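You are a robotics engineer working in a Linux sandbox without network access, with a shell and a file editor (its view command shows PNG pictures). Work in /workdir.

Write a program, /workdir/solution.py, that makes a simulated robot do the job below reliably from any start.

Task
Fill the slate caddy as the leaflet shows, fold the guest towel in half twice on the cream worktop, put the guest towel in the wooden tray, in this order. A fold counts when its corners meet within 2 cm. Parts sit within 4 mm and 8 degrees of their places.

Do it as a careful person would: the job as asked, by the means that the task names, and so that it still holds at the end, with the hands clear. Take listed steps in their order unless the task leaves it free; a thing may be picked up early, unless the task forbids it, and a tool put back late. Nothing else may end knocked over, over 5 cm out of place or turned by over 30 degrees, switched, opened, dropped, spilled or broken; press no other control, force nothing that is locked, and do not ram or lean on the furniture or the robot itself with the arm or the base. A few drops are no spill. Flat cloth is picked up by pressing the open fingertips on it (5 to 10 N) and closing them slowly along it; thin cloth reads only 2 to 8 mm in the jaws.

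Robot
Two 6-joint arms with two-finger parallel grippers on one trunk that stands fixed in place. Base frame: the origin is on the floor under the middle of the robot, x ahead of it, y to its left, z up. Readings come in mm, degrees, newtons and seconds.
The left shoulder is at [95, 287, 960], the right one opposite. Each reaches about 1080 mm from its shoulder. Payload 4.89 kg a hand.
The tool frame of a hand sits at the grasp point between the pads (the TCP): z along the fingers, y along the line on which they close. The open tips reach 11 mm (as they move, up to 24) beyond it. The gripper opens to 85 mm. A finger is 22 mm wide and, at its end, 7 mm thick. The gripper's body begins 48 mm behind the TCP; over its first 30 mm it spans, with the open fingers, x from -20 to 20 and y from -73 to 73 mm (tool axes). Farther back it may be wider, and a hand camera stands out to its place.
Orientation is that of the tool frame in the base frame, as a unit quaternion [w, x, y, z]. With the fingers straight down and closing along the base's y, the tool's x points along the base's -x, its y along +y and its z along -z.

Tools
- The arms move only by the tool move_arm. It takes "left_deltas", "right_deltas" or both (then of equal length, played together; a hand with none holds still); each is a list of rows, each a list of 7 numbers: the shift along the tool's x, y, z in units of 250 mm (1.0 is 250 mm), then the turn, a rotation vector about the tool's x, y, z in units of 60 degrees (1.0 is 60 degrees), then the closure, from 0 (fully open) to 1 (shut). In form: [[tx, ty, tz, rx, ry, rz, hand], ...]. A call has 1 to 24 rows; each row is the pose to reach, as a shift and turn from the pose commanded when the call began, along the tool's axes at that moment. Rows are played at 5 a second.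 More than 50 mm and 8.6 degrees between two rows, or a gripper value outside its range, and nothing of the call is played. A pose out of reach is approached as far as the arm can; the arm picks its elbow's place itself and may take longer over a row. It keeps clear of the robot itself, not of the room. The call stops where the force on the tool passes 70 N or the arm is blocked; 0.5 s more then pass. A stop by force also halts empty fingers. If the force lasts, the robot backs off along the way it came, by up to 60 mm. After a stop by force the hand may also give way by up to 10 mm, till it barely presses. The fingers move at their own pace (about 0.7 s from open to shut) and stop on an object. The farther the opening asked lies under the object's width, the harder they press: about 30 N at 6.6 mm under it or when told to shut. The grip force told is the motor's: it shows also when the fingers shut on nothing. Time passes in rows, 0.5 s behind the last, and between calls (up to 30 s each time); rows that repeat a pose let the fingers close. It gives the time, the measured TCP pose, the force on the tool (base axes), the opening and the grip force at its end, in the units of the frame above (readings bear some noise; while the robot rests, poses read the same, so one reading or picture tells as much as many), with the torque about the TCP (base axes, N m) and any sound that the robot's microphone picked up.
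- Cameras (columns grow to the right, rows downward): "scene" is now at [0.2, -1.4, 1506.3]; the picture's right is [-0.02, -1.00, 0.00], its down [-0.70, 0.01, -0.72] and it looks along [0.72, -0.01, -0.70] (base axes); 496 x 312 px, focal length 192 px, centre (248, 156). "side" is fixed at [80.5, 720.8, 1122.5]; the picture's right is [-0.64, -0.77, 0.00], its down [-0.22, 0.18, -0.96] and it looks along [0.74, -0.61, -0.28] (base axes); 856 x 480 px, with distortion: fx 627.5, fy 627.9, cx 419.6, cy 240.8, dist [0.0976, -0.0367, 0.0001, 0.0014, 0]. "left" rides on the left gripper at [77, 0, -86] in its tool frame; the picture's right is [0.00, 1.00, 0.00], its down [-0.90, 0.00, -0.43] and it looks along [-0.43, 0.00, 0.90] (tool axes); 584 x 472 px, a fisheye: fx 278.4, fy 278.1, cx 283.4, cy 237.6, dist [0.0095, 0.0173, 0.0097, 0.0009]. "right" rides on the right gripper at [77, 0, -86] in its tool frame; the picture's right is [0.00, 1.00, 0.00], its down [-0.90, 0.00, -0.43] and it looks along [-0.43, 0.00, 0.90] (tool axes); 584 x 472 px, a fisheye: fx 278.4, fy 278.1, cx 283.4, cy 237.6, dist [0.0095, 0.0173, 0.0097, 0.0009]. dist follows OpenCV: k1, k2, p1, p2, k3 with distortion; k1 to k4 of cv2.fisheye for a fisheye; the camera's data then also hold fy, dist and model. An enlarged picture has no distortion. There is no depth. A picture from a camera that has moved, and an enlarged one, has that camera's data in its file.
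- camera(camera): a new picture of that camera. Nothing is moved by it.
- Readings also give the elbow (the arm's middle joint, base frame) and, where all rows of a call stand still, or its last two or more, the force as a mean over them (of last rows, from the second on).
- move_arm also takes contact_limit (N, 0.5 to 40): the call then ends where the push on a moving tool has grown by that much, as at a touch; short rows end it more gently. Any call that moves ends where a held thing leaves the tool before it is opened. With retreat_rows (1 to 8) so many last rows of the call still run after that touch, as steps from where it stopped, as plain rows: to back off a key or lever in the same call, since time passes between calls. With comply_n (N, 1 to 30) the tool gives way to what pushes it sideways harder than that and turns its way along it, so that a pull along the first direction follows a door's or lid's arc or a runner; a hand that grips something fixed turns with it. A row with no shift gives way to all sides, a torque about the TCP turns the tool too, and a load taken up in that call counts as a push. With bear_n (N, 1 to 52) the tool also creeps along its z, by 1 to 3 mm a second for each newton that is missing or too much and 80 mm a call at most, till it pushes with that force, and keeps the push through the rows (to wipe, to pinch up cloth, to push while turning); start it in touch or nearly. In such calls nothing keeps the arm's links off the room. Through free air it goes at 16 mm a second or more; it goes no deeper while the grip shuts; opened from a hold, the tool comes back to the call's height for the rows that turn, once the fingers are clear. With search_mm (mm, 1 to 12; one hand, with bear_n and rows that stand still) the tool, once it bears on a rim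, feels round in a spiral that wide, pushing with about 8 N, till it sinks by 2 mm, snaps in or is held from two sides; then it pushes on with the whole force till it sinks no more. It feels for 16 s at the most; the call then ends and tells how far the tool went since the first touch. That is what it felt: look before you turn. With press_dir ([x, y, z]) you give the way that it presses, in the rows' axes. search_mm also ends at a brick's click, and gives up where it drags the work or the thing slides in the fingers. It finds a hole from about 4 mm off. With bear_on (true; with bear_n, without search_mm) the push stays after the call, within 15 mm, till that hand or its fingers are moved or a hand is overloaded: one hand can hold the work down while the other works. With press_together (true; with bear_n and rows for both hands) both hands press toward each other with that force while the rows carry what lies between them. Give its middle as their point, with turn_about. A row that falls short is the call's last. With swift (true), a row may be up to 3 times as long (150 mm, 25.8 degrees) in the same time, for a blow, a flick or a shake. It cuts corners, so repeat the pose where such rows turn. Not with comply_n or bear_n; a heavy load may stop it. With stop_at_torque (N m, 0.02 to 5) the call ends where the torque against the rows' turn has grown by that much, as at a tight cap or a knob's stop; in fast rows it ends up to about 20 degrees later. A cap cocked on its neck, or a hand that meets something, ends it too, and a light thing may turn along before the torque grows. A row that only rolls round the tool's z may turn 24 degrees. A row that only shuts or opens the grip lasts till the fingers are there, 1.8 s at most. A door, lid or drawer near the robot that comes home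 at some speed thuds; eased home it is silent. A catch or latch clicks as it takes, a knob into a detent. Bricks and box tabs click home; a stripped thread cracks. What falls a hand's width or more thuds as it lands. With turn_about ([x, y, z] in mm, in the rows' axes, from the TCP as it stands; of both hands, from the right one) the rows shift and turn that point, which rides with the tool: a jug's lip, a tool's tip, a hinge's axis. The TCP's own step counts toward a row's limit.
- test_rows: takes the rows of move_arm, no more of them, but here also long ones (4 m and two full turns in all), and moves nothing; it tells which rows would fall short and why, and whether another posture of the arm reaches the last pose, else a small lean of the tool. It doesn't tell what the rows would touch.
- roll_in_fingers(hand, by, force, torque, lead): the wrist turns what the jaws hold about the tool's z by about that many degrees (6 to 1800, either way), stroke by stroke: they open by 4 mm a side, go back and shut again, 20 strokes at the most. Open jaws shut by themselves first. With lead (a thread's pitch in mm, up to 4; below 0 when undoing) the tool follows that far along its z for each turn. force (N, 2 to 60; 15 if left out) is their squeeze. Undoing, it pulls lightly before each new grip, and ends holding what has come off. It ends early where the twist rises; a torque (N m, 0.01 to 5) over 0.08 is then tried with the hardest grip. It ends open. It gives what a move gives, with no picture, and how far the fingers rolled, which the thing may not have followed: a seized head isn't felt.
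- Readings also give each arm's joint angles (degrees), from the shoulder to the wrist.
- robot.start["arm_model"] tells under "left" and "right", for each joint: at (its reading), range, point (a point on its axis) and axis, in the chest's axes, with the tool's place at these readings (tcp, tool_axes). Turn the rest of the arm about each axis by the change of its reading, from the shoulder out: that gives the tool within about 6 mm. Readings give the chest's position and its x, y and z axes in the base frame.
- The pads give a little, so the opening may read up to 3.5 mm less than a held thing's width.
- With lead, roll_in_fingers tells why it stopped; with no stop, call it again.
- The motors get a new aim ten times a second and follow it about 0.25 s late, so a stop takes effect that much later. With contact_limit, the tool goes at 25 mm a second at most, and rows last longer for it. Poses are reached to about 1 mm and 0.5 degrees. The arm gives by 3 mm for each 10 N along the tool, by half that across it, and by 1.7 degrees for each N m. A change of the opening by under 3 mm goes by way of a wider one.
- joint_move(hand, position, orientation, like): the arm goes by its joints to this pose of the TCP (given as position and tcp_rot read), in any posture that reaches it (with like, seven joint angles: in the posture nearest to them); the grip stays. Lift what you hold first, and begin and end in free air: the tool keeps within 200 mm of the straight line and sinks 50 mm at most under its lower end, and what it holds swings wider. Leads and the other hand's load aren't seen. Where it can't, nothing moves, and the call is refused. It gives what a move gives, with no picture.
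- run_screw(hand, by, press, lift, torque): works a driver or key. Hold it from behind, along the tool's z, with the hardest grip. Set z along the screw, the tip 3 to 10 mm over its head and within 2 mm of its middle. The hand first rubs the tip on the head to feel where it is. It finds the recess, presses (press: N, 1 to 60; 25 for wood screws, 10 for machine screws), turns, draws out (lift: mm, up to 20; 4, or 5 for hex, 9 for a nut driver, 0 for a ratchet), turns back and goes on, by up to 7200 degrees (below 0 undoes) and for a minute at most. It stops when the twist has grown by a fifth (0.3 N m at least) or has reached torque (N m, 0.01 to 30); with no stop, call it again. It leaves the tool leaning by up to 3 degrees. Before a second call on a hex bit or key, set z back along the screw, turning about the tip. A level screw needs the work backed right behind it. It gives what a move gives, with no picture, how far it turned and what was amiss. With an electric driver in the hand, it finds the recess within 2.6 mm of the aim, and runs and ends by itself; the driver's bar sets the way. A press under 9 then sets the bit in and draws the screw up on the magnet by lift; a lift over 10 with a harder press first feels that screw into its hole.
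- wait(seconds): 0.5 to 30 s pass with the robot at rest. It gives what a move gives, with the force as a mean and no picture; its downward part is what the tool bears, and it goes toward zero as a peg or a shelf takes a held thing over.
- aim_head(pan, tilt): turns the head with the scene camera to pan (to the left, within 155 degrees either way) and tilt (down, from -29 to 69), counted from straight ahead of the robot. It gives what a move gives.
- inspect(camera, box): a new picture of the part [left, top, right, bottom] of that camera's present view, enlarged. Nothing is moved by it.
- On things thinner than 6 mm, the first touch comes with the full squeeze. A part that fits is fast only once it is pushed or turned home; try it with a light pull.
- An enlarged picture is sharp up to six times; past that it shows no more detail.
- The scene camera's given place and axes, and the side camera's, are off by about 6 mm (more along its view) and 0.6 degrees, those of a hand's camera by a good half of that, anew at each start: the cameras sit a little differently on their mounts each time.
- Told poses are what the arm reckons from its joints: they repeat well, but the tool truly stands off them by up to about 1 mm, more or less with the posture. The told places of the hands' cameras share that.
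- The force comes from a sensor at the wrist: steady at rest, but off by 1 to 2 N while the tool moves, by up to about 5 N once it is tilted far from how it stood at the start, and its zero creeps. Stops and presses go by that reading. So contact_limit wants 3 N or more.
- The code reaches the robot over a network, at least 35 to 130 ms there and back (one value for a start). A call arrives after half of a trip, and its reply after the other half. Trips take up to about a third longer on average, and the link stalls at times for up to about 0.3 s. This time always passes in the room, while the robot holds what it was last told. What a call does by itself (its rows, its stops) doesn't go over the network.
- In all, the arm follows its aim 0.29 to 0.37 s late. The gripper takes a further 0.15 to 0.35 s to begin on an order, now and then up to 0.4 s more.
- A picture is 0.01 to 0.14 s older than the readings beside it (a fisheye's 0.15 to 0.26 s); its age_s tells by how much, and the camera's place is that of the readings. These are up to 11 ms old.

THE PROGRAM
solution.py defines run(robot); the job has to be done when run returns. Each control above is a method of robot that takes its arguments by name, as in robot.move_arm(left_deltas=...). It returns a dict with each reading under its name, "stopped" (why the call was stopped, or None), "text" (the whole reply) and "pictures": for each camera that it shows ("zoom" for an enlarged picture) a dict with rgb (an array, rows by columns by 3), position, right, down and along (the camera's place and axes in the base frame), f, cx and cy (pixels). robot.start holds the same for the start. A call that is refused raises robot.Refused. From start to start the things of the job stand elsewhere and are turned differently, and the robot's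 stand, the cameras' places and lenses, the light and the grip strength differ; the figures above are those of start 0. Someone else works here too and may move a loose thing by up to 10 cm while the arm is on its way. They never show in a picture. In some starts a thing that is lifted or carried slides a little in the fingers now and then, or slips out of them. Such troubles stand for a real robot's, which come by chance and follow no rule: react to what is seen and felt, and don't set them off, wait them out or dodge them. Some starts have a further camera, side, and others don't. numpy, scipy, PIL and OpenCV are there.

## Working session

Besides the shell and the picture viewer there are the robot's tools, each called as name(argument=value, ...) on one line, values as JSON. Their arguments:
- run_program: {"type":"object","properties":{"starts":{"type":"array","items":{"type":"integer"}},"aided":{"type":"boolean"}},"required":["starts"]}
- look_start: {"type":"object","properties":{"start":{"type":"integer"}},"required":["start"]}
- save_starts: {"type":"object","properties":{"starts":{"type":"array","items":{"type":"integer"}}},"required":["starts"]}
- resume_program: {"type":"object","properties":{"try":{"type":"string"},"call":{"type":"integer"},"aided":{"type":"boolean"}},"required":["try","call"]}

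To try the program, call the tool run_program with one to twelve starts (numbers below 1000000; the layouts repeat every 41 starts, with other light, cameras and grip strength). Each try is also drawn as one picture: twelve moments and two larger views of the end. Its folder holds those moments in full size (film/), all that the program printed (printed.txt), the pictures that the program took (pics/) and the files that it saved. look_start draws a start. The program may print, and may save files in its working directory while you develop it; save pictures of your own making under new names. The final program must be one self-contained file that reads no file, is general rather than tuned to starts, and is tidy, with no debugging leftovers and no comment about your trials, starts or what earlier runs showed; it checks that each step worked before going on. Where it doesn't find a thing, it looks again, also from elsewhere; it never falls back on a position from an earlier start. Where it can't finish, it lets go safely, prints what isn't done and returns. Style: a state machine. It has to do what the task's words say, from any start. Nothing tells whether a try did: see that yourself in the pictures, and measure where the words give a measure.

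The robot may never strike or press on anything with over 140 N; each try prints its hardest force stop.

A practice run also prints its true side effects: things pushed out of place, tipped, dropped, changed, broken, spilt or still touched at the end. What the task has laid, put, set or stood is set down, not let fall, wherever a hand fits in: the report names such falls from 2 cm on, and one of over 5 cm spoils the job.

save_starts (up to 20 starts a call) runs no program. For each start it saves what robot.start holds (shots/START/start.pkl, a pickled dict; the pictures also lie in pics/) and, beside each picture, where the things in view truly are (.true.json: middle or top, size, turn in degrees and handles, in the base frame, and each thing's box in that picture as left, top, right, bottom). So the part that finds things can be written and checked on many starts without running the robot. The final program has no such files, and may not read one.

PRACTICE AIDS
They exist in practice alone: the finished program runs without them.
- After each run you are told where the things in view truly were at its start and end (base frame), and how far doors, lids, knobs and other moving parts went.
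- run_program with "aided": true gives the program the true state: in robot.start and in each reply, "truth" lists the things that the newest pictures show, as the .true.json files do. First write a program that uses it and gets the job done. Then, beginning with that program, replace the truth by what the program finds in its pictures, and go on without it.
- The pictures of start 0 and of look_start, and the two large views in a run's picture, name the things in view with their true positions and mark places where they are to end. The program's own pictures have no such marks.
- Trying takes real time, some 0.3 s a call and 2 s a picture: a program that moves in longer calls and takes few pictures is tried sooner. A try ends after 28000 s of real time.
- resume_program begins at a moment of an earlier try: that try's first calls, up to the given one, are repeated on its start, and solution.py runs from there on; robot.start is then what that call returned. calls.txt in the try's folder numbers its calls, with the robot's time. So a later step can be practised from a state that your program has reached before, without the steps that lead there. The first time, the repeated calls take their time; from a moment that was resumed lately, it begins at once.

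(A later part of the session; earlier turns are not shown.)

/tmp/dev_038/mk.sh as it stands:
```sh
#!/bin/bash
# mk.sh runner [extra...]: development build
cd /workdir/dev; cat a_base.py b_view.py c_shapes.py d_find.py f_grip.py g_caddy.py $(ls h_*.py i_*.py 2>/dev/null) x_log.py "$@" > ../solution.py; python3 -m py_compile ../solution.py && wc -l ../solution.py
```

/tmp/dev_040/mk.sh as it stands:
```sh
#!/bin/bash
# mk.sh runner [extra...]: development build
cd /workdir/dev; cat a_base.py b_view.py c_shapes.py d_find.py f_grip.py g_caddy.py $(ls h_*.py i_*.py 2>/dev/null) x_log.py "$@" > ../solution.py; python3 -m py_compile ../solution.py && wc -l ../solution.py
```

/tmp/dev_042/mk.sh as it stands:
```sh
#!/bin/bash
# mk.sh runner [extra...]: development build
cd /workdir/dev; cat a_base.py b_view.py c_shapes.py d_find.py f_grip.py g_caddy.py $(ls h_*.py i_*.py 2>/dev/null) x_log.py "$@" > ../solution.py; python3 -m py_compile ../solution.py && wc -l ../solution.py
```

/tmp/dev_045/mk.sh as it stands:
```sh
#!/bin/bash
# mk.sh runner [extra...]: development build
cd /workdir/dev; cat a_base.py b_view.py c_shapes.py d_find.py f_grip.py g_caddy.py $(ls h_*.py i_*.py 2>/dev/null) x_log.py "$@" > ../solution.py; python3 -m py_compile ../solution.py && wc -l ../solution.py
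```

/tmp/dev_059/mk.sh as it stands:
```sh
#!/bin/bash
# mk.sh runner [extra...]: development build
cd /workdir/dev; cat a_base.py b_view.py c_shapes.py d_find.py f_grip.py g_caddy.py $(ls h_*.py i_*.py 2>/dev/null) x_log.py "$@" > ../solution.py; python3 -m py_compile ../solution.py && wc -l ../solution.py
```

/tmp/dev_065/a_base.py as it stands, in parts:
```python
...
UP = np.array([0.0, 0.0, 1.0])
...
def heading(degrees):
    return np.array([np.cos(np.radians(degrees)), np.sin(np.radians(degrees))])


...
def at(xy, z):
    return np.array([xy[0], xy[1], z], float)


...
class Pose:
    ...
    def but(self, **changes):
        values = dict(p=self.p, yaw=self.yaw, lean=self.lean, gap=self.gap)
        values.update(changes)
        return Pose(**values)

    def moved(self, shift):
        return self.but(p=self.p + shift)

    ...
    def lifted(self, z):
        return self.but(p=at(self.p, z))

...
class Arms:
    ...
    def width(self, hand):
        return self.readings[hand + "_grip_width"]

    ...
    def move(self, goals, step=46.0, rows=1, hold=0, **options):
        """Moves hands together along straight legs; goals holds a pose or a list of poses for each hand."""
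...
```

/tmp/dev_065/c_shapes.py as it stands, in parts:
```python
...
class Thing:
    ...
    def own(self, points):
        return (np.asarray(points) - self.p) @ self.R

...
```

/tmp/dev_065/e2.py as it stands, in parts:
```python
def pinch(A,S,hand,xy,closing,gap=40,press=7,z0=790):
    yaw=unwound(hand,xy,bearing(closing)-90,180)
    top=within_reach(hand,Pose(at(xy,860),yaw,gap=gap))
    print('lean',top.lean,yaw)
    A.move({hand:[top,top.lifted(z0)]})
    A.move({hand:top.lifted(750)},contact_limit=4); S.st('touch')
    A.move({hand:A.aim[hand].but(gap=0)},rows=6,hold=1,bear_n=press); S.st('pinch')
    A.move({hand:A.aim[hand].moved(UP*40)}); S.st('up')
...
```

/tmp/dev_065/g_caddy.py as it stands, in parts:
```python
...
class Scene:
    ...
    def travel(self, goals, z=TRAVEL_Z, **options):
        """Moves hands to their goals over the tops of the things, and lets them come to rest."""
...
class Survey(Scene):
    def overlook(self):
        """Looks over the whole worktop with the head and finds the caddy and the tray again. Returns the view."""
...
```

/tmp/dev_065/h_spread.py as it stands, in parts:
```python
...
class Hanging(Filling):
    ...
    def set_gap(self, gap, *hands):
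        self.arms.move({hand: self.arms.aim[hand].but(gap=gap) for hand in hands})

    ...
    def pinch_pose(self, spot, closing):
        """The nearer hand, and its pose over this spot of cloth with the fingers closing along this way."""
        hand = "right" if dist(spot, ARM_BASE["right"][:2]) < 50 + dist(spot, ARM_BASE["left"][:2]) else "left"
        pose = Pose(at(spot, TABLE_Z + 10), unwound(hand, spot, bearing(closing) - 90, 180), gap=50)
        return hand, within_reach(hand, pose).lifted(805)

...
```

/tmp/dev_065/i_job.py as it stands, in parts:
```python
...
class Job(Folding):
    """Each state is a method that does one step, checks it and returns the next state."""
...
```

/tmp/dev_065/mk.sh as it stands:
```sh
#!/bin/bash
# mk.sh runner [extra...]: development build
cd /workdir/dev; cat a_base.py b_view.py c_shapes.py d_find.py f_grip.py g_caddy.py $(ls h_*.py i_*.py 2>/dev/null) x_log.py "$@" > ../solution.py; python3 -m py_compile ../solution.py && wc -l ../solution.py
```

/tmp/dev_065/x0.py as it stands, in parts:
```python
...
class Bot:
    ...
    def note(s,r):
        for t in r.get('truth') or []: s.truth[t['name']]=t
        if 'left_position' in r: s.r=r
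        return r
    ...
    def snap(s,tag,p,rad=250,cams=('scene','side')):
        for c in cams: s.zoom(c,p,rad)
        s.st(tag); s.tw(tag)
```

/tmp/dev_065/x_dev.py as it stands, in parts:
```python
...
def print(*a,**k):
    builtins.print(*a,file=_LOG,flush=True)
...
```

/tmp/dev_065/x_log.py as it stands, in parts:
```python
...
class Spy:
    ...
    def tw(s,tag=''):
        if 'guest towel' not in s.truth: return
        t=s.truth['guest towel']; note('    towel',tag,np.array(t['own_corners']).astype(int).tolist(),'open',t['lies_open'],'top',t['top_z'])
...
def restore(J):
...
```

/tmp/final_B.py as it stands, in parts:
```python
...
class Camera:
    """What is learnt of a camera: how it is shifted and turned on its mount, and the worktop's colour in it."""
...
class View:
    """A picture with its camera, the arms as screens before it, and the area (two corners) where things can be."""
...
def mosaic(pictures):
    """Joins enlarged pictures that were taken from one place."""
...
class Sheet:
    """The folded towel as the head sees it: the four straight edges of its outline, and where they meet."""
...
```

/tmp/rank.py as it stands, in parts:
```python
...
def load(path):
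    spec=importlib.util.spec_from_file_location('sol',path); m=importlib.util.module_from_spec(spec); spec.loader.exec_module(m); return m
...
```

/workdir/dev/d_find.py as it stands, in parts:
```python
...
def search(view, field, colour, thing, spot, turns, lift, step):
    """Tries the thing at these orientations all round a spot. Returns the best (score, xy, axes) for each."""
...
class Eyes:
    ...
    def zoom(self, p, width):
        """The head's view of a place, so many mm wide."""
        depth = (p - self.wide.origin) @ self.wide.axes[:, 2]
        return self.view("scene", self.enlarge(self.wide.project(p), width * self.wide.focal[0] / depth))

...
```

```bash
cd /workdir; cat > /tmp/mo.py <<'E'
import sys,glob,os
from PIL import Image, ImageDraw
d,lo,hi,cols,w=sys.argv[1],*map(int,sys.argv[2:6])
kind=sys.argv[6] if len(sys.argv)>6 else 'zoom'
import json
fs=[f for f in sorted(glob.glob(f'/workdir/runs/{d}/pics/*_{kind}.png')) if lo<=int(os.path.basename(f)[:3])<=hi]
if kind=='zoom':
    ns={int(os.path.basename(f)[:3]):json.load(open(f[:-3]+'json'))['f'] for f in fs}
    keep=[]
    for f in fs:
        n=int(os.path.basename(f)[:3]); 
        if sum(abs(ns.get(n+k,0)-ns[n])<3 for k in(-1,1))==0: keep.append(f)
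    fs=keep
ims=[Image.open(f).convert('RGB') for f in fs]; h=int(w*ims[0].height/ims[0].width)
m=Image.new('RGB',(cols*w,-(-len(ims)//cols)*h))
for k,(f,i) in enumerate(zip(fs,ims)):
    i=i.resize((w,h)); ImageDraw.Draw(i).text((3,3),os.path.basename(f)[:3],fill=(255,255,0)); m.paste(i,(k%cols*w,k//cols*h))
m.save('/workdir/out/m.png'); print(len(fs),m.size)
E
python3 /tmp/mo.py 067_start117 150 530 6 320
```

```text
42 (1920, 1407)
```

View /workdir/out/m.png

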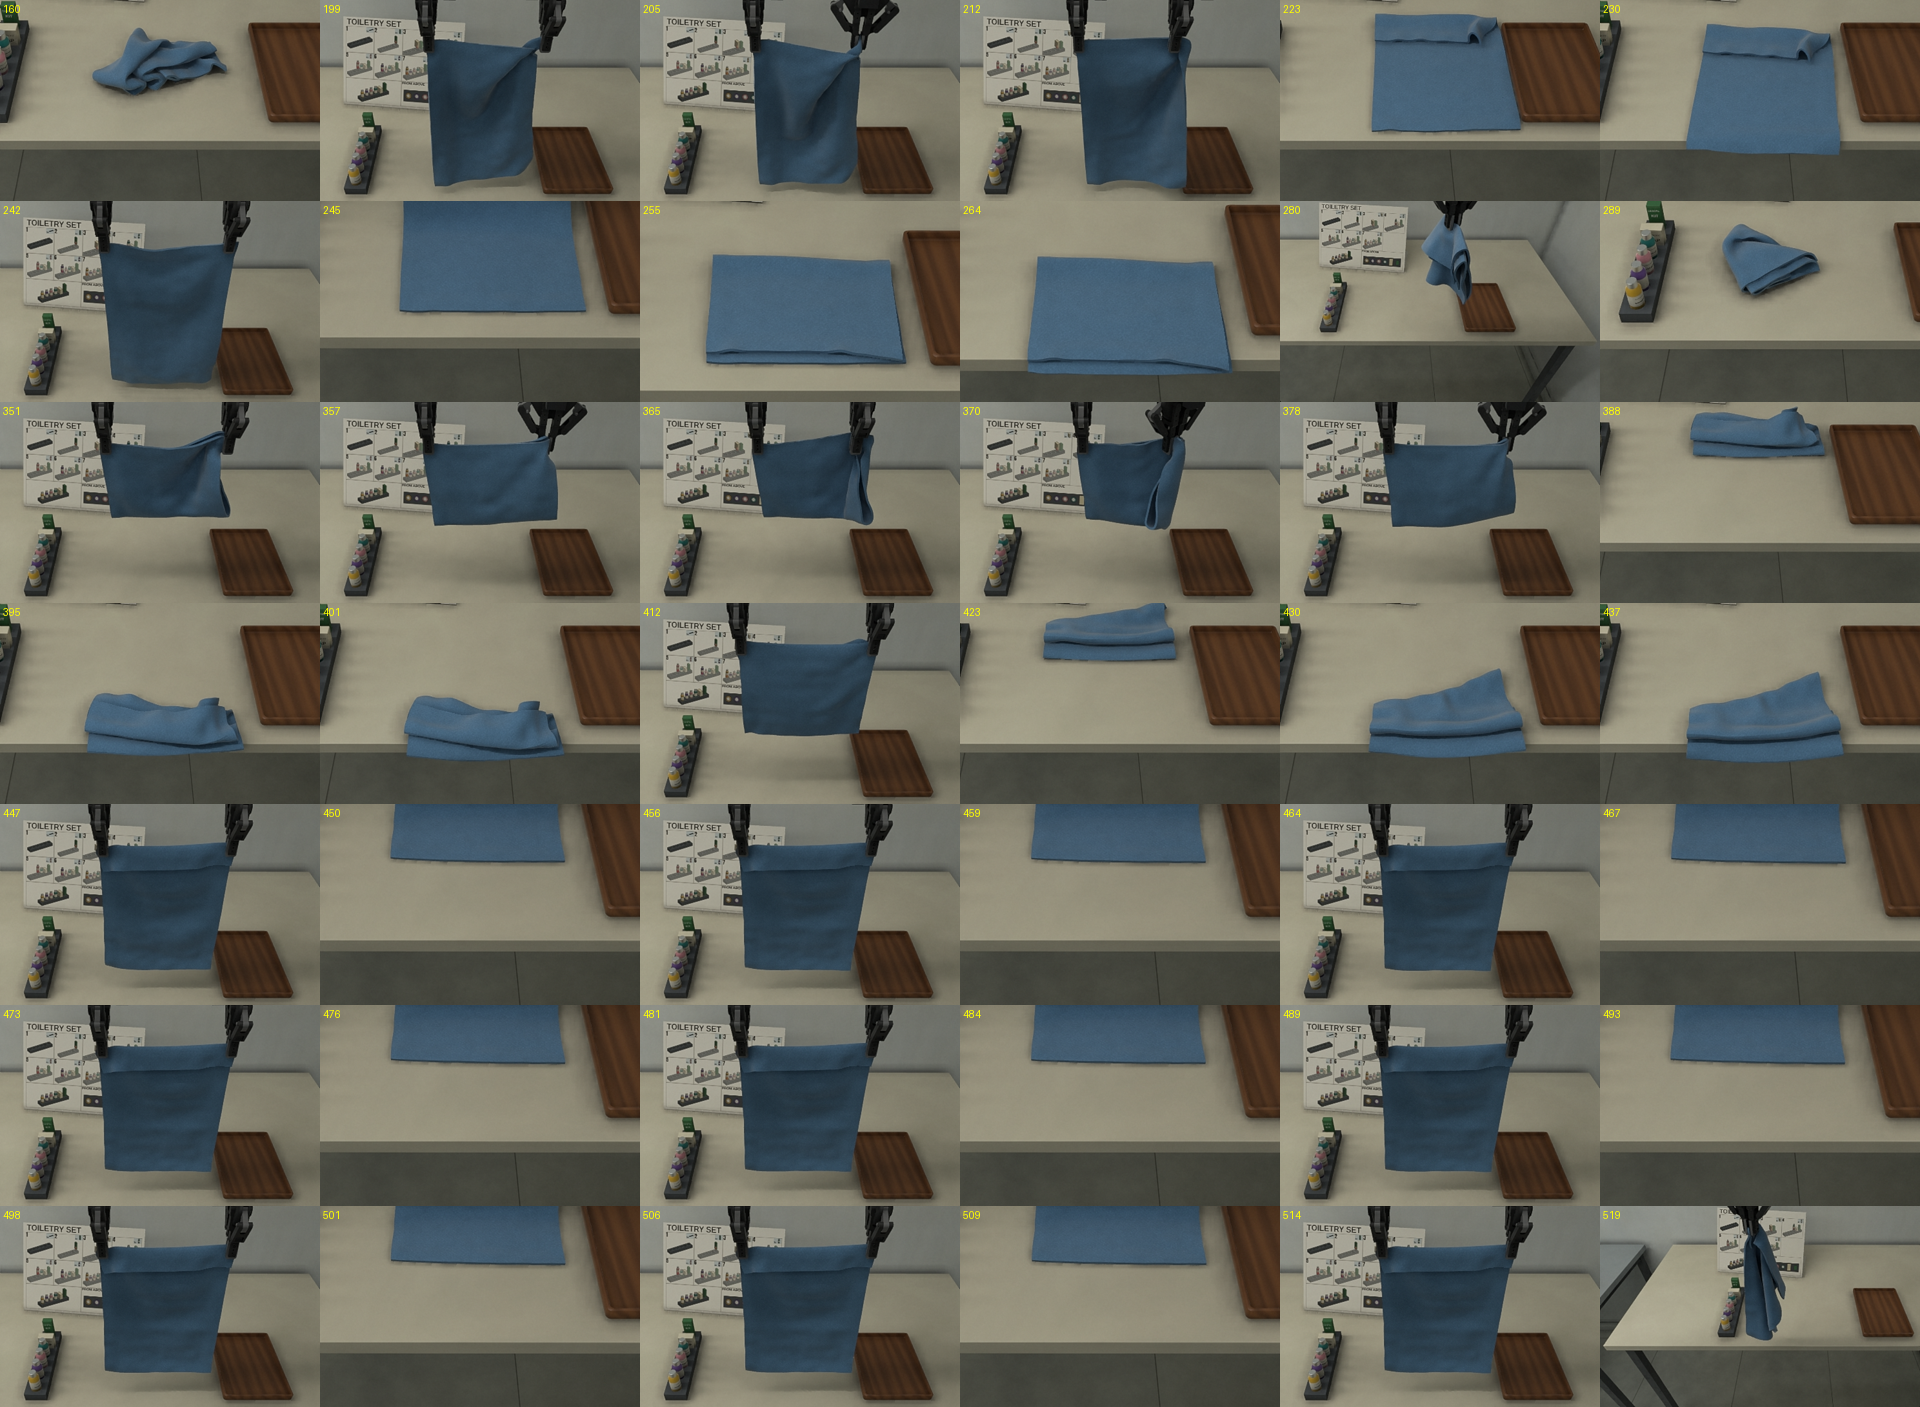

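```bash
cd /workdir; grep -c 'STATE pull_towel_out' runs/0[4-6]*/log.txt | grep -v ':0'; cat > /tmp/f1.py <<'E'
import re,glob,sys,numpy as np
for f in sorted(glob.glob('/workdir/runs/0[4-6]*/log.txt')):
    if int(f.split('/')[3][:3])<45: continue
    L=open(f).read().splitlines(); st=None; rec={}
    for l in L:
        m=re.search(r'STATE (\w+)',l)
        if m: st=m.group(1)
        if 'front ' in l and '] front' in l: front=float(l.split()[-1])
        if st=='clamp_hem' and '] clamp ' in l: rec={'w':re.findall(r'w([\d.]+)',l)}
        if st=='clamp_hem' and 'clamped' in l: rec['c']=re.findall(r'c\d(\[[-\d ]+\])',l)
        if st=='stretch_towel' and 'stretched' in l: rec['w2']=re.findall(r'w([\d.]+)',l); rec['span']=l.split()[3]
        if st=='stretch_towel' and 'true ears' in l: rec['ear']=re.findall(r'c\d(\[[-\d ]+\])',l)
        if st=='stretch_towel' and 'towel spread' in l: C=np.array(eval(re.search(r'(\[\[.*\]\])',l).group(1))); lo=C[np.argsort(C[:,2])[:2]]; rec['low']=lo[np.argsort(-lo[:,1]),2].tolist()
        if st=='lay_towel' and 'towel laid' in l: C=np.array(eval(re.search(r'(\[\[.*\]\])',l).group(1))); idx=np.argsort(C[:,2])[:2]; idx=idx[np.argsort(-C[idx,1])]; rec['hem']=(C[idx,0]-front).round().astype(int).tolist(); rec['idx']=idx
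        if st=='check_fold' and 'towel sheet' in l and 'idx' in rec:
            C=np.array(eval(re.search(r'(\[\[.*\]\])',l).group(1))); idx=rec.pop('idx'); up=[k for k in range(4) if k not in idx]; up.sort(key=lambda k:-C[k,1])
            print(f.split('/')[3],*rec.get('w2',[]),rec.get('span'),*rec.get('ear',[]),'low',rec.get('low'),'hem',rec['hem'],'err',(C[up,:2]-C[idx,:2]).tolist())
E
python3 /tmp/f1.py
```

```text
runs/040_start30/log.txt:1
runs/045_start53/log.txt:1
runs/060_start58/log.txt:1
runs/060_start62/log.txt:1Traceback (most recent call last):
  File "/tmp/f1.py", line 13, in <module>
    if st=='stretch_towel' and 'towel spread' in l: C=np.array(eval(re.search(r'(\[\[.*\]\])',l).group(1))); lo=C[np.argsort(C[:,2])[:2]]; rec['low']=lo[np.argsort(-lo[:,1]),2].tolist()
                                                               ~~~~^^^^^^^^^^^^^^^^^^^^^^^^^^^^^^^^^^^^^^^
  File "<string>", line 1
    [[655 178 1187] [674 173 772] [677 -99 772] [656 -96 1189]]
      ^^^^^^^
SyntaxError: invalid syntax. Perhaps you forgot a comma?
```

```bash
cd /workdir; sed -i 's/np.array(eval(re.search(r.(\\\[\\\[.\*\\\]\\\]).,l).group(1)))/cor(l)/g' /tmp/f1.py; sed -i '1a def cor(l): return np.array(re.findall(r"-?\\d+",re.search(r"(\\[\\[.*\\]\\])",l).group(1)),int).reshape(4,3)' /tmp/f1.py; python3 /tmp/f1.py
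```

```text
045_start17 2.8 2.8 258 [13 0 3] [11 0 1] low [772, 772] hem [52, 49] err [[0, 4], [-4, 8]]
045_start19 2.7 2.4 256 [10 0 -2] [14 0 0] low [773, 772] hem [57, 50] err [[7, 3], [-6, 9]]
045_start24 3.3 3.0 259 [8 -1 -1] [13 0 2] low [775, 770] hem [40, 37] err [[2, 2], [-1, 5]]
045_start36 2.7 2.7 257 [12 0 1] [9 0 -2] low [773, 775] hem [56, 56] err [[2, 4], [-2, 6]]
045_start39 2.9 2.9 259 [9 1 0] [11 -1 2] low [772, 770] hem [52, 49] err [[3, 2], [-1, 6]]
045_start49 2.8 2.8 257 [12 -1 3] [11 0 0] low [777, 774] hem [58, 58] err [[4, 5], [-3, 8]]
045_start5 3.3 3.0 255 [11 0 0] [15 0 1] low [772, 773] hem [54, 50] err [[2, 2], [-3, 6]]
045_start51 2.9 2.9 260 [10 1 -1] [10 1 1] low [773, 771] hem [38, 36] err [[4, 5], [-1, 8]]
045_start53 2.9 2.9 257 [11 0 -3] [12 1 1] low [772, 773] hem [56, 52] err [[3, 6], [-3, 10]]
045_start55 2.9 2.9 257 [9 0 -1] [13 0 2] low [775, 771] hem [54, 55] err [[-1, 2], [0, 5]]
049_start19 2.7 2.4 256 [11 0 -1] [12 0 1] low [773, 774] hem [54, 50] err [[5, 7], [-3, 10]]
049_start36 2.7 2.7 257 [11 1 0] [10 -1 2] low [773, 770] hem [39, 34] err [[5, 7], [-5, 12]]
049_start44 3.1 2.9 257 [10 0 0] [14 0 1] low [773, 772] hem [56, 54] err [[5, 5], [-1, 7]]
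049_start49 2.8 2.8 258 [11 -1 1] [11 0 -1] low [771, 774] hem [55, 51] err [[1, 5], [-1, 9]]
049_start53 2.9 2.9 258 [10 0 -1] [12 0 0] low [773, 772] hem [35, 32] err [[6, 7], [-2, 8]]
049_start57 2.8 2.8 257 [11 0 -2] [12 0 2] low [774, 770] hem [35, 31] err [[2, 11], [-5, 12]]
049_start61 2.7 2.7 262 [9 0 -1] [10 0 -1] low [775, 773] hem [62, 52] err [[3, 7], [-3, 10]]
049_start66 2.6 2.6 256 [9 1 0] [14 0 0] low [772, 774] hem [50, 50] err [[6, 5], [-3, 7]]
049_start74 3.2 12.4 257 [10 0 3] [17 6 15] low [774, 774] hem [53, 50] err [[5, 4], [2, 7]]
049_start76 4.0 2.9 259 [11 0 7] [9 0 -1] low [778, 775] hem [40, 39] err [[8, 8], [-13, 16]]
049_start81 3.2 2.7 257 [13 0 0] [11 0 2] low [772, 772] hem [37, 35] err [[1, 7], [-4, 11]]
058_start58 2.9 2.9 256 [13 0 -1] [13 0 6] low [773, 769] hem [33, 33] err [[0, 5], [-2, 11]]
059_start59 2.8 2.8 258 [10 0 1] [11 0 2] low [772, 771] hem [60, 58] err [[2, 2], [-2, 6]]
059_start60 2.9 3.2 258 [12 -1 0] [9 0 -3] low [772, 775] hem [54, 58] err [[4, 2], [-4, 8]]
059_start62 2.9 2.9 257 [10 1 -3] [15 0 3] low [777, 770] hem [46, 47] err [[0, 3], [-1, 7]]
059_start63 2.8 2.8 252 [14 0 6] [14 1 0] low [771, 773] hem [55, 51] err [[4, 0], [-1, 6]]
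059_start64 2.9 2.9 256 [14 -1 4] [9 0 4] low [770, 770] hem [50, 45] err [[7, 6], [-5, 13]]
059_start65 2.8 2.8 255 [10 0 -1] [13 0 1] low [773, 772] hem [55, 47] err [[2, 3], [-1, 7]]
059_start67 2.9 2.9 261 [9 -1 -1] [10 1 -2] low [777, 774] hem [60, 59] err [[1, 2], [-4, 6]]
059_start68 2.6 2.6 259 [8 0 0] [12 0 2] low [772, 771] hem [35, 32] err [[6, 2], [1, 9]]
059_start69 2.7 3.2 259 [11 0 -1] [11 0 4] low [773, 769] hem [58, 51] err [[0, 5], [-3, 10]]
059_start70 2.6 2.6 260 [8 0 -6] [11 0 -2] low [778, 775] hem [58, 49] err [[5, 2], [-9, 8]]
059_start71 3.2 2.9 261 [9 0 -1] [12 0 2] low [771, 772] hem [48, 50] err [[4, 4], [-3, 6]]
059_start72 2.9 2.9 260 [7 0 -4] [11 0 -2] low [776, 774] hem [39, 35] err [[2, 4], [-2, 3]]
060_start62 2.9 2.9 262 [8 0 -6] [8 1 -5] low [777, 777] hem [60, 59] err [[4, 6], [-5, 11]]
060_start63 2.8 2.8 257 [13 0 1] [14 1 0] low [773, 773] hem [54, 53] err [[0, 2], [0, 4]]
060_start65 2.8 2.8 254 [12 0 2] [14 0 2] low [773, 771] hem [52, 50] err [[-1, 1], [-2, 5]]
060_start68 2.6 2.6 264 [8 0 -2] [7 0 -4] low [778, 776] hem [69, 55] err [[4, 6], [-4, 10]]
```

```bash
cd /workdir; for r in 040_start30 045_start53 060_start58 060_start62; do echo == $r; grep -B4 -A14 'STATE pull_towel_out' runs/$r/log.txt | cut -c1-200; done
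```

```text
== 040_start30
[234 407s] track caddy 1.00 e[1.56 0.84 0.00] y0.1
[235 407s]     towel sheet [[577 -22 747] [578 -20 739] [577 -29 762] [583 -20 756]] open 0.27 top 776.0
[235 407s] sheet [[573.9 -16.8] [562.3 -155.9]] [[775.2 -34.3] [750.9 -175.8]] w [139.5 143.6] l [202.1 189.6] skew -4.74 rough 5.18
[235 407s] STATE fold_anew
[235 407s] STATE pull_towel_out
[239 410s] track caddy 1.00 e[1.59 0.83 0.00] y0.1
[239 410s]     towel to pull out [[577 -22 747] [578 -20 739] [577 -29 762] [583 -20 756]] open 0.27 top 776.0
[243 422s] pinch l [300, 740, 1059] F[0.6, -1.0, 0.6] w21.6 r [704, -102, 777] F[0.3, -0.9, 6.9] w4.4
[244 423s] STATE drop_towel
[248 432s] drop length 342.7 true 356.4
[251 442s] STATE examine_towel
[256 449s] track caddy 1.00 e[1.57 0.85 0.00] y0.1
[257 449s]     towel lying [[630 -222 750] [749 -227 767] [768 -10 743] [757 -173 742]] open 0.31 top 799.0
[257 449s] flat corners []
[257 449s] STATE pick_towel
[261 451s] track caddy 1.00 e[1.59 0.85 0.00] y0.1
[261 451s]     towel heap [[630 -222 750] [749 -227 767] [768 -10 743] [757 -173 742]] open 0.31 top 799.0
[263 456s] tip [630.2 -217.9 750.0] 78.6 [[630.0 -220.3 750.0] 76.3] nearest true 1.72
[266 463s] pinch l [300, 740, 1060] F[1.1, -0.2, 0.8] w45.6 r [642, -212, 764] F[-1.1, 1.4, 5.6] w5.2
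== 045_start53
[236 401s] track caddy 1.00 e[2.05 0.84 0.00] y-0.3
[237 401s]     towel sheet [[644 120 749] [638 115 742] [601 75 744] [612 86 750]] open 0.33 top 783.0
[237 401s] sheet [[605.0 145.4] [597.4 -44.8]] [[832.4 38.5] [714.6 -113.6]] w [190.3 192.4] l [251.3 135.9] skew -2.29 rough 20.2
[237 401s] STATE fold_anew
[237 401s] STATE pull_towel_out
[241 403s] track caddy 1.00 e[1.99 0.73 0.00] y-0.3
[241 403s]     towel to pull out [[644 120 749] [638 115 742] [601 75 744] [612 86 750]] open 0.33 top 783.0
[245 415s] pinch l [300, 740, 1060] F[-0.2, 0.0, -0.3] w22.3 r [707, -5, 773] F[-0.4, -1.2, 5.9] w2.4
[246 416s] STATE drop_towel
[250 425s] drop length 424.4 true 388.3
[253 435s] STATE examine_towel
[258 442s] track caddy 1.00 e[1.95 0.72 0.00] y-0.4
[259 442s]     towel lying [[820 -132 753] [694 -118 743] [837 -63 743] [843 62 743]] open 0.36 top 782.0
[259 442s] flat corners [[[694.1 -118.7] 90.4 -38.3 c1[0 1 0]]]
[259 442s] STATE pick_towel
[263 444s] track caddy 1.00 e[1.95 0.74 0.00] y-0.3
[263 444s]     towel heap [[820 -132 753] [694 -118 743] [837 -63 743] [843 62 743]] open 0.36 top 782.0
[265 449s] tip [703.7 -192.6 750.0] 121.2 [[705.1 -192.7 750.0] 107.5] nearest true 75.6
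[268 460s] pinch l [301, 740, 1060] F[-0.2, 0.2, -0.3] w46.4 r [715, -181, 767] F[-0.3, 1.9, 7.0] w8.4
== 060_start58
[222 400s] lifted w 6.40
[224 402s] STATE pick_towel
[228 407s] track caddy 1.00 e[0.63 -0.37 0.00] y0.3
[228 407s]     towel heap [[615 -115 760] [877 -79 748] [940 78 746] [576 77 746]] open 0.72 top 779.0
[228 407s] STATE pull_towel_out
[232 409s] track caddy 1.00 e[0.64 -0.33 0.00] y0.3
[233 411s]     towel to pull out [[615 -115 760] [877 -79 748] [940 78 746] [576 77 746]] open 0.72 top 779.0
[237 423s] pinch l [300, 740, 1060] F[0.5, 0.2, 0.5] w49.9 r [740, 27, 767] F[-1.7, 0.8, 7.6] w4.5
[238 424s] lifted w 4.50
[238 424s] STATE drop_towel
[243 434s] drop length 260.0 true 278.3
[246 445s] STATE examine_towel
[246 445s] end 1235.4
== 060_start62
[77 138s] lifted w 6.80
[79 141s] STATE pick_towel
[84 150s] track caddy 0.99 e[1.43 0.14 0.00] y0.3
[84 150s]     towel heap [[821 55 743] [774 -66 743] [781 -166 765] [884 12 744]] open 0.27 top 798.0
[84 150s] STATE pull_towel_out
[88 152s] track caddy 0.99 e[1.41 0.13 0.00] y0.3
[89 154s]     towel to pull out [[821 55 743] [774 -66 743] [781 -166 765] [884 12 744]] open 0.27 top 798.0
[93 166s] pinch l [300, 740, 1060] F[-0.2, 0.1, -0.3] w50.0 r [837, -36, 780] F[-0.2, 2.6, 7.8] w7.2
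[94 167s] lifted w 5.00
[94 167s] STATE drop_towel
[99 177s] drop length 309.2 true 272.0
[102 188s] STATE examine_towel
[107 195s] track caddy 0.99 e[1.41 0.15 0.00] y0.3
[108 195s]     towel lying [[807 -30 743] [721 -143 746] [757 -144 747] [836 44 743]] open 0.27 top 805.0
[108 195s] flat corners [[[727.2 23.4] 84.5 -7.84 c0[80 -53 0]] [[725.2 -144.1] 90.6 50.3 c1[-4 1 3]]]
[108 195s] STATE pick_towel
[112 197s] track caddy 0.99 e[1.41 0.14 0.00] y0.3
[112 197s]     towel heap [[807 -30 743] [721 -143 746] [757 -144 747] [836 44 743]] open 0.27 top 805.0
[114 202s] tip [719.6 -140.1 750.0] 98.9 [[721.7 -143.5 750.0] 102.1] nearest true 0.87
```

```bash
cd /workdir; python3 /tmp/mo.py 067_start117 228 266 3 660; cat > /tmp/sh117.py <<'E'
import sys, json, importlib.util
import numpy as np
from PIL import Image
def load(path):
    spec=importlib.util.spec_from_file_location('sol',path); m=importlib.util.module_from_spec(spec); spec.loader.exec_module(m); return m
S=load('/tmp/final_B.py')
def pic(d,n):
    p=json.load(open(f'{d}/pics/{n}.json')); p['rgb']=np.array(Image.open(f'{d}/pics/{n}.png').convert('RGB')); return p
d='/workdir/runs/067_start117'
cam=S.Camera(); S.View(cam,S.mosaic([pic(d,f'{n}_zoom') for n in (252,253,254)]))
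for n in (255,264):
    v=S.View(cam,pic(d,f'{n}_zoom')); s=S.Sheet(v,15); print(s.widths,s.lengths,s.roughness,s.skew,s.corners)
E
python3 /tmp/sh117.py; grep -h '\] sheet \[' runs/059*/log.txt | sed 's/.* w /w /' | awk '{print $2,$3,$5,$6,$10}' | tr '\n' ';'
```

```text
5 (1980, 830)
[275.43187106 279.21893172] [214.94008562 193.8957718 ] 0.9892830987524677 -0.10727601284266002 {'left': array([642.52775018,  69.8410954 ]), 'right': array([ 642.01205398, -205.59029288])}
[279.52422645 273.82705027] [218.442788   198.01989572] 0.7247164548693088 -0.20394058891712522 {'left': array([571.68523444,  76.72477729]), 'right': array([ 570.69028829, -202.79767843])}
[281.2 280.4] [202.3 195.2] 0.68;[284.5 276.3] [204.2 198.8] 0.46;[137.9 145.0] [203.8 204.0] 0.80;[284.8 280.7] [200.0 197.1] 0.52;[287.7 276.5] [204.6 198.4] 0.68;[146.9 146.0] [204.4 201.6] 0.89;[281.3 281.1] [198.9 194.9] 0.95;[285.1 277.0] [201.7 199.2] 0.68;[142.4 139.9] [203.3 195.8] 0.90;[277.6 281.9] [206.0 197.1] 0.95;[281.7 277.0] [207.5 199.0] 0.61;[145.9 142.2] [203.7 198.9] 0.78;[288.0 283.3] [201.1 199.7] 0.86;[291.1 278.3] [205.7 200.4] 0.80;[139.4 143.4] [197.1 203.7] 2.04;[279.1 280.2] [205.0 196.7] 0.72;[282.9 275.5] [206.2 200.1] 0.95;[133.7 145.4] [201.6 206.3] 1.52;[280.0 281.7] [202.3 195.7] 0.71;[284.2 276.9] [202.7 200.5] 0.85;[133.8 144.1] [201.6 207.8] 0.91;[279.5 280.8] [206.2 196.1] 0.91;[282.8 277.1] [208.9 200.6] 0.56;[133.4 141.0] [206.7 205.1] 0.71;[283.1 281.3] [201.4 196.2] 0.85;[287.4 276.3] [203.0 201.3] 0.83;[149.2 142.1] [196.2 195.5] 1.48;[283.0 280.4] [199.7 199.5] 1.92;[285.4 276.8] [204.1 201.0] 2.08;[142.3 145.5] [195.1 206.9] 1.33;[281.6 281.1] [201.1 198.4] 0.83;[284.8 277.8] [206.5 200.3] 0.87;[148.2 143.8] [204.4 204.3] 0.96;[281.4 279.9] [203.2 197.4] 0.85;[284.0 276.2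] [204.2 198.8] 1.03;[147.9 144.0] [200.3 199.9] 0.94;
```

View /workdir/out/m.png

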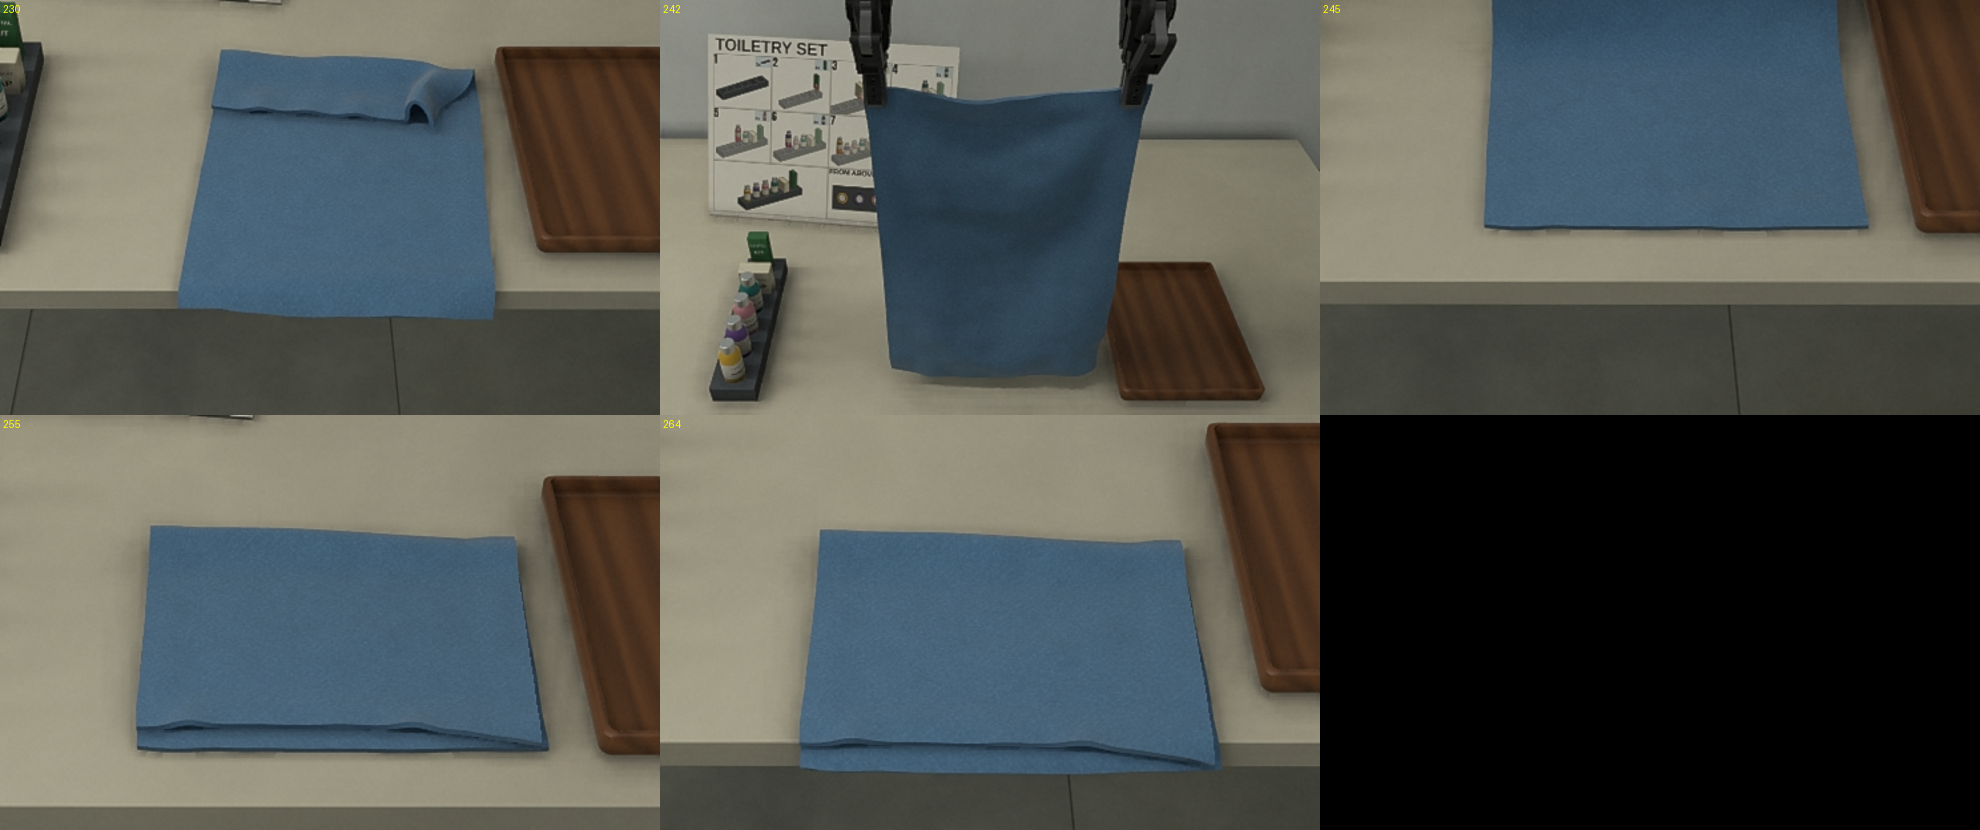

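```bash
cd /workdir; for s in 62 63 65 68; do echo $s $(grep -E 'STATE (check_fold|fold_across|stow_towel|check_tray)' runs/060_start$s/log.txt | tr -d '\n'); done; cat dev/r_hold.py; sed -n 1,400p dev/a_base.py | grep -n "class Arms" ; sed -n '/^class Arms/,$p' dev/a_base.py
```

```text
62 [183 342s] STATE check_fold[193 361s] STATE check_fold[198 366s] STATE fold_across[223 426s] STATE check_fold
63 [112 194s] STATE check_fold[122 212s] STATE check_fold[127 217s] STATE fold_across[151 274s] STATE check_fold[160 291s] STATE check_fold[165 296s] STATE stow_towel[179 328s] STATE check_tray
65 [197 344s] STATE check_fold[207 362s] STATE check_fold[212 368s] STATE fold_across[236 424s] STATE check_fold[245 441s] STATE check_fold
68 [157 297s] STATE check_fold[167 316s] STATE check_fold[172 322s] STATE fold_across[196 381s] STATE check_fold[205 398s] STATE check_fold[210 404s] STATE stow_towel[224 437s] STATE check_tray

STOP=('slide_hem','drop_towel','pick_towel'); T_MAX=2000
def restore_hold(J,state):
    import glob
    J.arms.wait(0.5); r=S.r; best=None
    for d in glob.glob('/workdir/runs/060_*'):
        for l in open(d+'/log.txt'):
            if '] pinch l' in l:
                P=np.array([eval(x) for x in __import__('re').findall(r'[lr] (\[[^\]]*\]) F',l)]); e=np.abs(P-[r[h+'_position'] for h in HANDS]).sum()+abs(float(l.split()[1][:-2])-r['t'])
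                if best is None or e<best[0]: best=(e,d,int(l[1:].split()[0]))
    e,d,n=best; f=max(f for f in glob.glob(d+'/snap_*.pkl') if int(f[-8:-4])<n); note('HOLD',e,f)
    real=glob.glob; glob.glob=lambda p:[f]
    restore(J); glob.glob=real
    hand=min(HANDS,key=lambda h:J.arms.measured(h).p[2])
    J.arms.aim[hand]=J.arms.measured(hand).but(gap=0)
    J.arms.move({hand: J.arms.aim[hand].moved(UP * 40)}, step=20); note('lifted w',J.arms.width(hand))
    J.take_up(hand); return J.raise_towel
def run(robot):
    global S
    S=Spy(robot); J=Job(S); S.job=J; Job.part=None; S.first=restore_hold
    J.run(); note('end',time.time()-S.t0)
213:class Arms:
class Arms:
    """Turns poses in the base frame into the robot's rows and keeps its latest readings."""

    def __init__(self, robot):
        self.robot = robot
        self.readings = robot.start
        self.aim = {}
        for hand in HANDS:
            squeezing = self.readings[hand + "_finger_force"] > 3
            self.aim[hand] = self.measured(hand).but(gap=0 if squeezing else min(self.width(hand), FULL_OPENING))

    def measured(self, hand):
        w, x, y, z = self.readings[hand + "_tcp_rot"]
        pose = Pose.from_matrix(self.readings[hand + "_position"], Rotation.from_quat([x, y, z, w]).as_matrix())
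        return pose.but(yaw=unwound(hand, pose.p, pose.yaw), gap=self.width(hand))

    def width(self, hand):
        return self.readings[hand + "_grip_width"]

    def wait(self, seconds):
        self.readings = self.robot.wait(seconds=seconds)

    def is_off(self, hand):
        pose, aim = self.measured(hand), self.aim[hand]
        return dist(pose.p, aim.p) > 25 or Rotation.from_matrix(pose.R.T @ aim.R).magnitude() > 0.12

    def resync(self, hand):
        """Takes the measured pose as the one from which the next rows count."""
        pose, old = self.measured(hand), self.aim[hand]
        self.aim[hand] = pose.but(yaw=old.yaw + wrap(pose.yaw - old.yaw), gap=old.gap)

    def ease(self, hand):
        """Takes an arm back from the end of its reach or of its wrist's roll."""
        now = self.aim[hand]
        if not reachable(hand, now, spare=0.0):
            middle = outward(hand, now.p)
            self.move({hand: within_reach(hand, now.moved(UP * 40).but(yaw=np.clip(now.yaw, middle - 150, middle + 150)))})

    def play(self, rows, **options):
        """Plays lists of poses, one pose a row. Returns why it was stopped, or None."""
        count = max(len(poses) for poses in rows.values())
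        rows = {hand: poses + poses[-1:] * (count - len(poses)) for hand, poses in rows.items()}
        for first in range(0, count, 24):
            deltas = {}
            for hand, poses in rows.items():
                origin, back = self.aim[hand].p, self.aim[hand].R.T
                deltas[hand + "_deltas"] = [
                    [*(back @ (pose.p - origin) / 250).tolist(),
                     *(Rotation.from_matrix(back @ pose.R).as_rotvec(degrees=True) / 60).tolist(),
                     float(np.clip(1 - pose.gap / FULL_OPENING, 0, 1))] for pose in poses[first:first + 24]]
            self.readings = self.robot.move_arm(**deltas, **options)
            stopped = self.readings["stopped"]
            yielding = "bear_n" in options
            short = False
            for hand, poses in rows.items():
                self.aim[hand] = poses[first:first + 24][-1]
                short |= self.is_off(hand) and not (stopped or yielding)
                self.resync(hand)
            if short:
                note('SHORT',[l for l in self.readings['text'].split('\n') if not l.startswith(('chest','head','t:')) and not any(k in l for k in ('_ft_','_force','_rot','_grip_w'))]) #dev
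                raise Trouble("an arm fell short of its pose")
            if stopped:
                return stopped
        return None

    def move(self, goals, step=46.0, rows=1, hold=0, **options):
        """Moves hands together along straight legs; goals holds a pose or a list of poses for each hand."""
        legs = {hand: [self.aim[hand]] + (way if isinstance(way, list) else [way]) for hand, way in goals.items()}
        count = max(len(way) for way in legs.values())
        legs = {hand: way + way[-1:] * (count - len(way)) for hand, way in legs.items()}
        played = {hand: [] for hand in legs}
        for k in range(1, count):
            n = rows
            for way in legs.values():
                a, b = way[k - 1], way[k]
                angle = np.hypot(b.yaw - a.yaw, dist(a.lean, b.lean))
                n = max(n, int(np.ceil(dist(a.p, b.p) / step)), int(np.ceil(angle / 7.5)))
            for hand, way in legs.items():
                played[hand] += [way[k - 1].toward(way[k], j / n) for j in range(1, n + 1)]
        return self.play({hand: poses + poses[-1:] * hold for hand, poses in played.items()}, **options)
```

```bash
cd /workdir; cat > dev/r_one.py <<'E'

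STOP=(); T_MAX=2000
def run(robot):
    global S
    S=Spy(robot); J=Job(S); S.job=J; Job.part=None
    restore(J); J.overlook(); S.tw('begin'); C=S.own(); mid=C[:,:2].mean(axis=0)+(110,0)
    for gap,press,off,closing in ((24,7,(0,60),90),(30,7,(0,-60),90),(36,7,(30,0),90),(42,7,(-20,30),90),(50,7,(-20,-30),90),(36,7,(0,0),0)):
        hand,pose=J.pinch_pose(mid+off,heading(closing)); pose=pose.but(gap=gap)
        J.travel({hand:pose.lifted(850)},z=850); J.move({hand:pose})
        J.pinch(hand,pose,press,3); low=J.arms.aim[hand]
        J.arms.move({hand:low.moved(UP*40)},step=20); S.snap(); note('GAP',gap,'w',J.arms.width(hand)); S.tw('40')
        S.keep('lift',J.eyes.zoom(at(mid,760),480))
        J.arms.move({hand:low.moved(UP*6)},step=20); J.set_gap(70,hand); J.arms.move({hand:J.arms.aim[hand].moved(UP*60)})
    note('end')
E
dev/mk.sh r_one.py
```

```text
2778 ../solution.py
```

resume_program(try="060_start63", call=112, aided=true)

```text
start 63: the program ran to its end; ended at 307 s after 67 calls; force stops 0; side effects: none; picture: runs/068_start63/film.png
truly, at the start (base frame, mm): slate caddy middle [849.0, 155.0, 753.0], turned 57.0 degrees; mini shampoo middle [787.0, 319.0, 780.0], turned 6.0 degrees; mini conditioner middle [783.0, 399.0, 780.0], turned -155.0 degrees; mini lotion middle [641.0, 297.0, 780.0], turned -75.0 degrees; mini shower gel middle [838.0, 455.0, 780.0], turned -163.0 degrees; guest soap middle [899.0, 460.0, 770.0], turned 171.0 degrees; dental kit middle [952.0, 342.0, 782.0], turned -152.0 degrees; guest towel middle [758.0, -118.0, 761.0], its own corners [[801.0, -34.0, 743.0], [706.0, -136.0, 743.0], [679.0, -221.0, 749.0], [843.0, -84.0, 744.0]], 26% lying open; cream worktop top [955.0, -100.0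, 740.0], turned -90.0 degrees; towel tray top [770.0, -435.0, 746.0], turned -90.0 degrees; wooden tray middle [770.0, -435.0, 751.0], turned -90.0 degrees
truly, at the end (base frame, mm): slate caddy middle [849.0, 155.0, 753.0], turned 57.0 degrees; mini shampoo middle [787.0, 319.0, 780.0], turned 6.0 degrees; mini conditioner middle [783.0, 399.0, 780.0], turned -155.0 degrees; mini lotion middle [641.0, 297.0, 780.0], turned -75.0 degrees; mini shower gel middle [838.0, 455.0, 780.0], turned -163.0 degrees; guest soap middle [899.0, 460.0, 770.0], turned 171.0 degrees; dental kit middle [952.0, 342.0, 782.0], turned -152.0 degrees; guest towel middle [749.0, -175.0, 750.0], its own corners [[670.0, -74.0, 749.0], [642.0, -54.0, 743.0], [650.0, -290.0, 743.0], [665.0, -284.0, 749.0]], 44% lying open; cream worktop top [955.0, -100.0, 740.0], turned -90.0 degrees; towel tray top [770.0, -435.0, 746.0], turned -90.0 degrees; wooden tray middle [770.0, -435.0, 751.0], turned -90.0 degrees; leaflet middle [1135.0, 10.0, 873.0], turned -85.0 degrees
```

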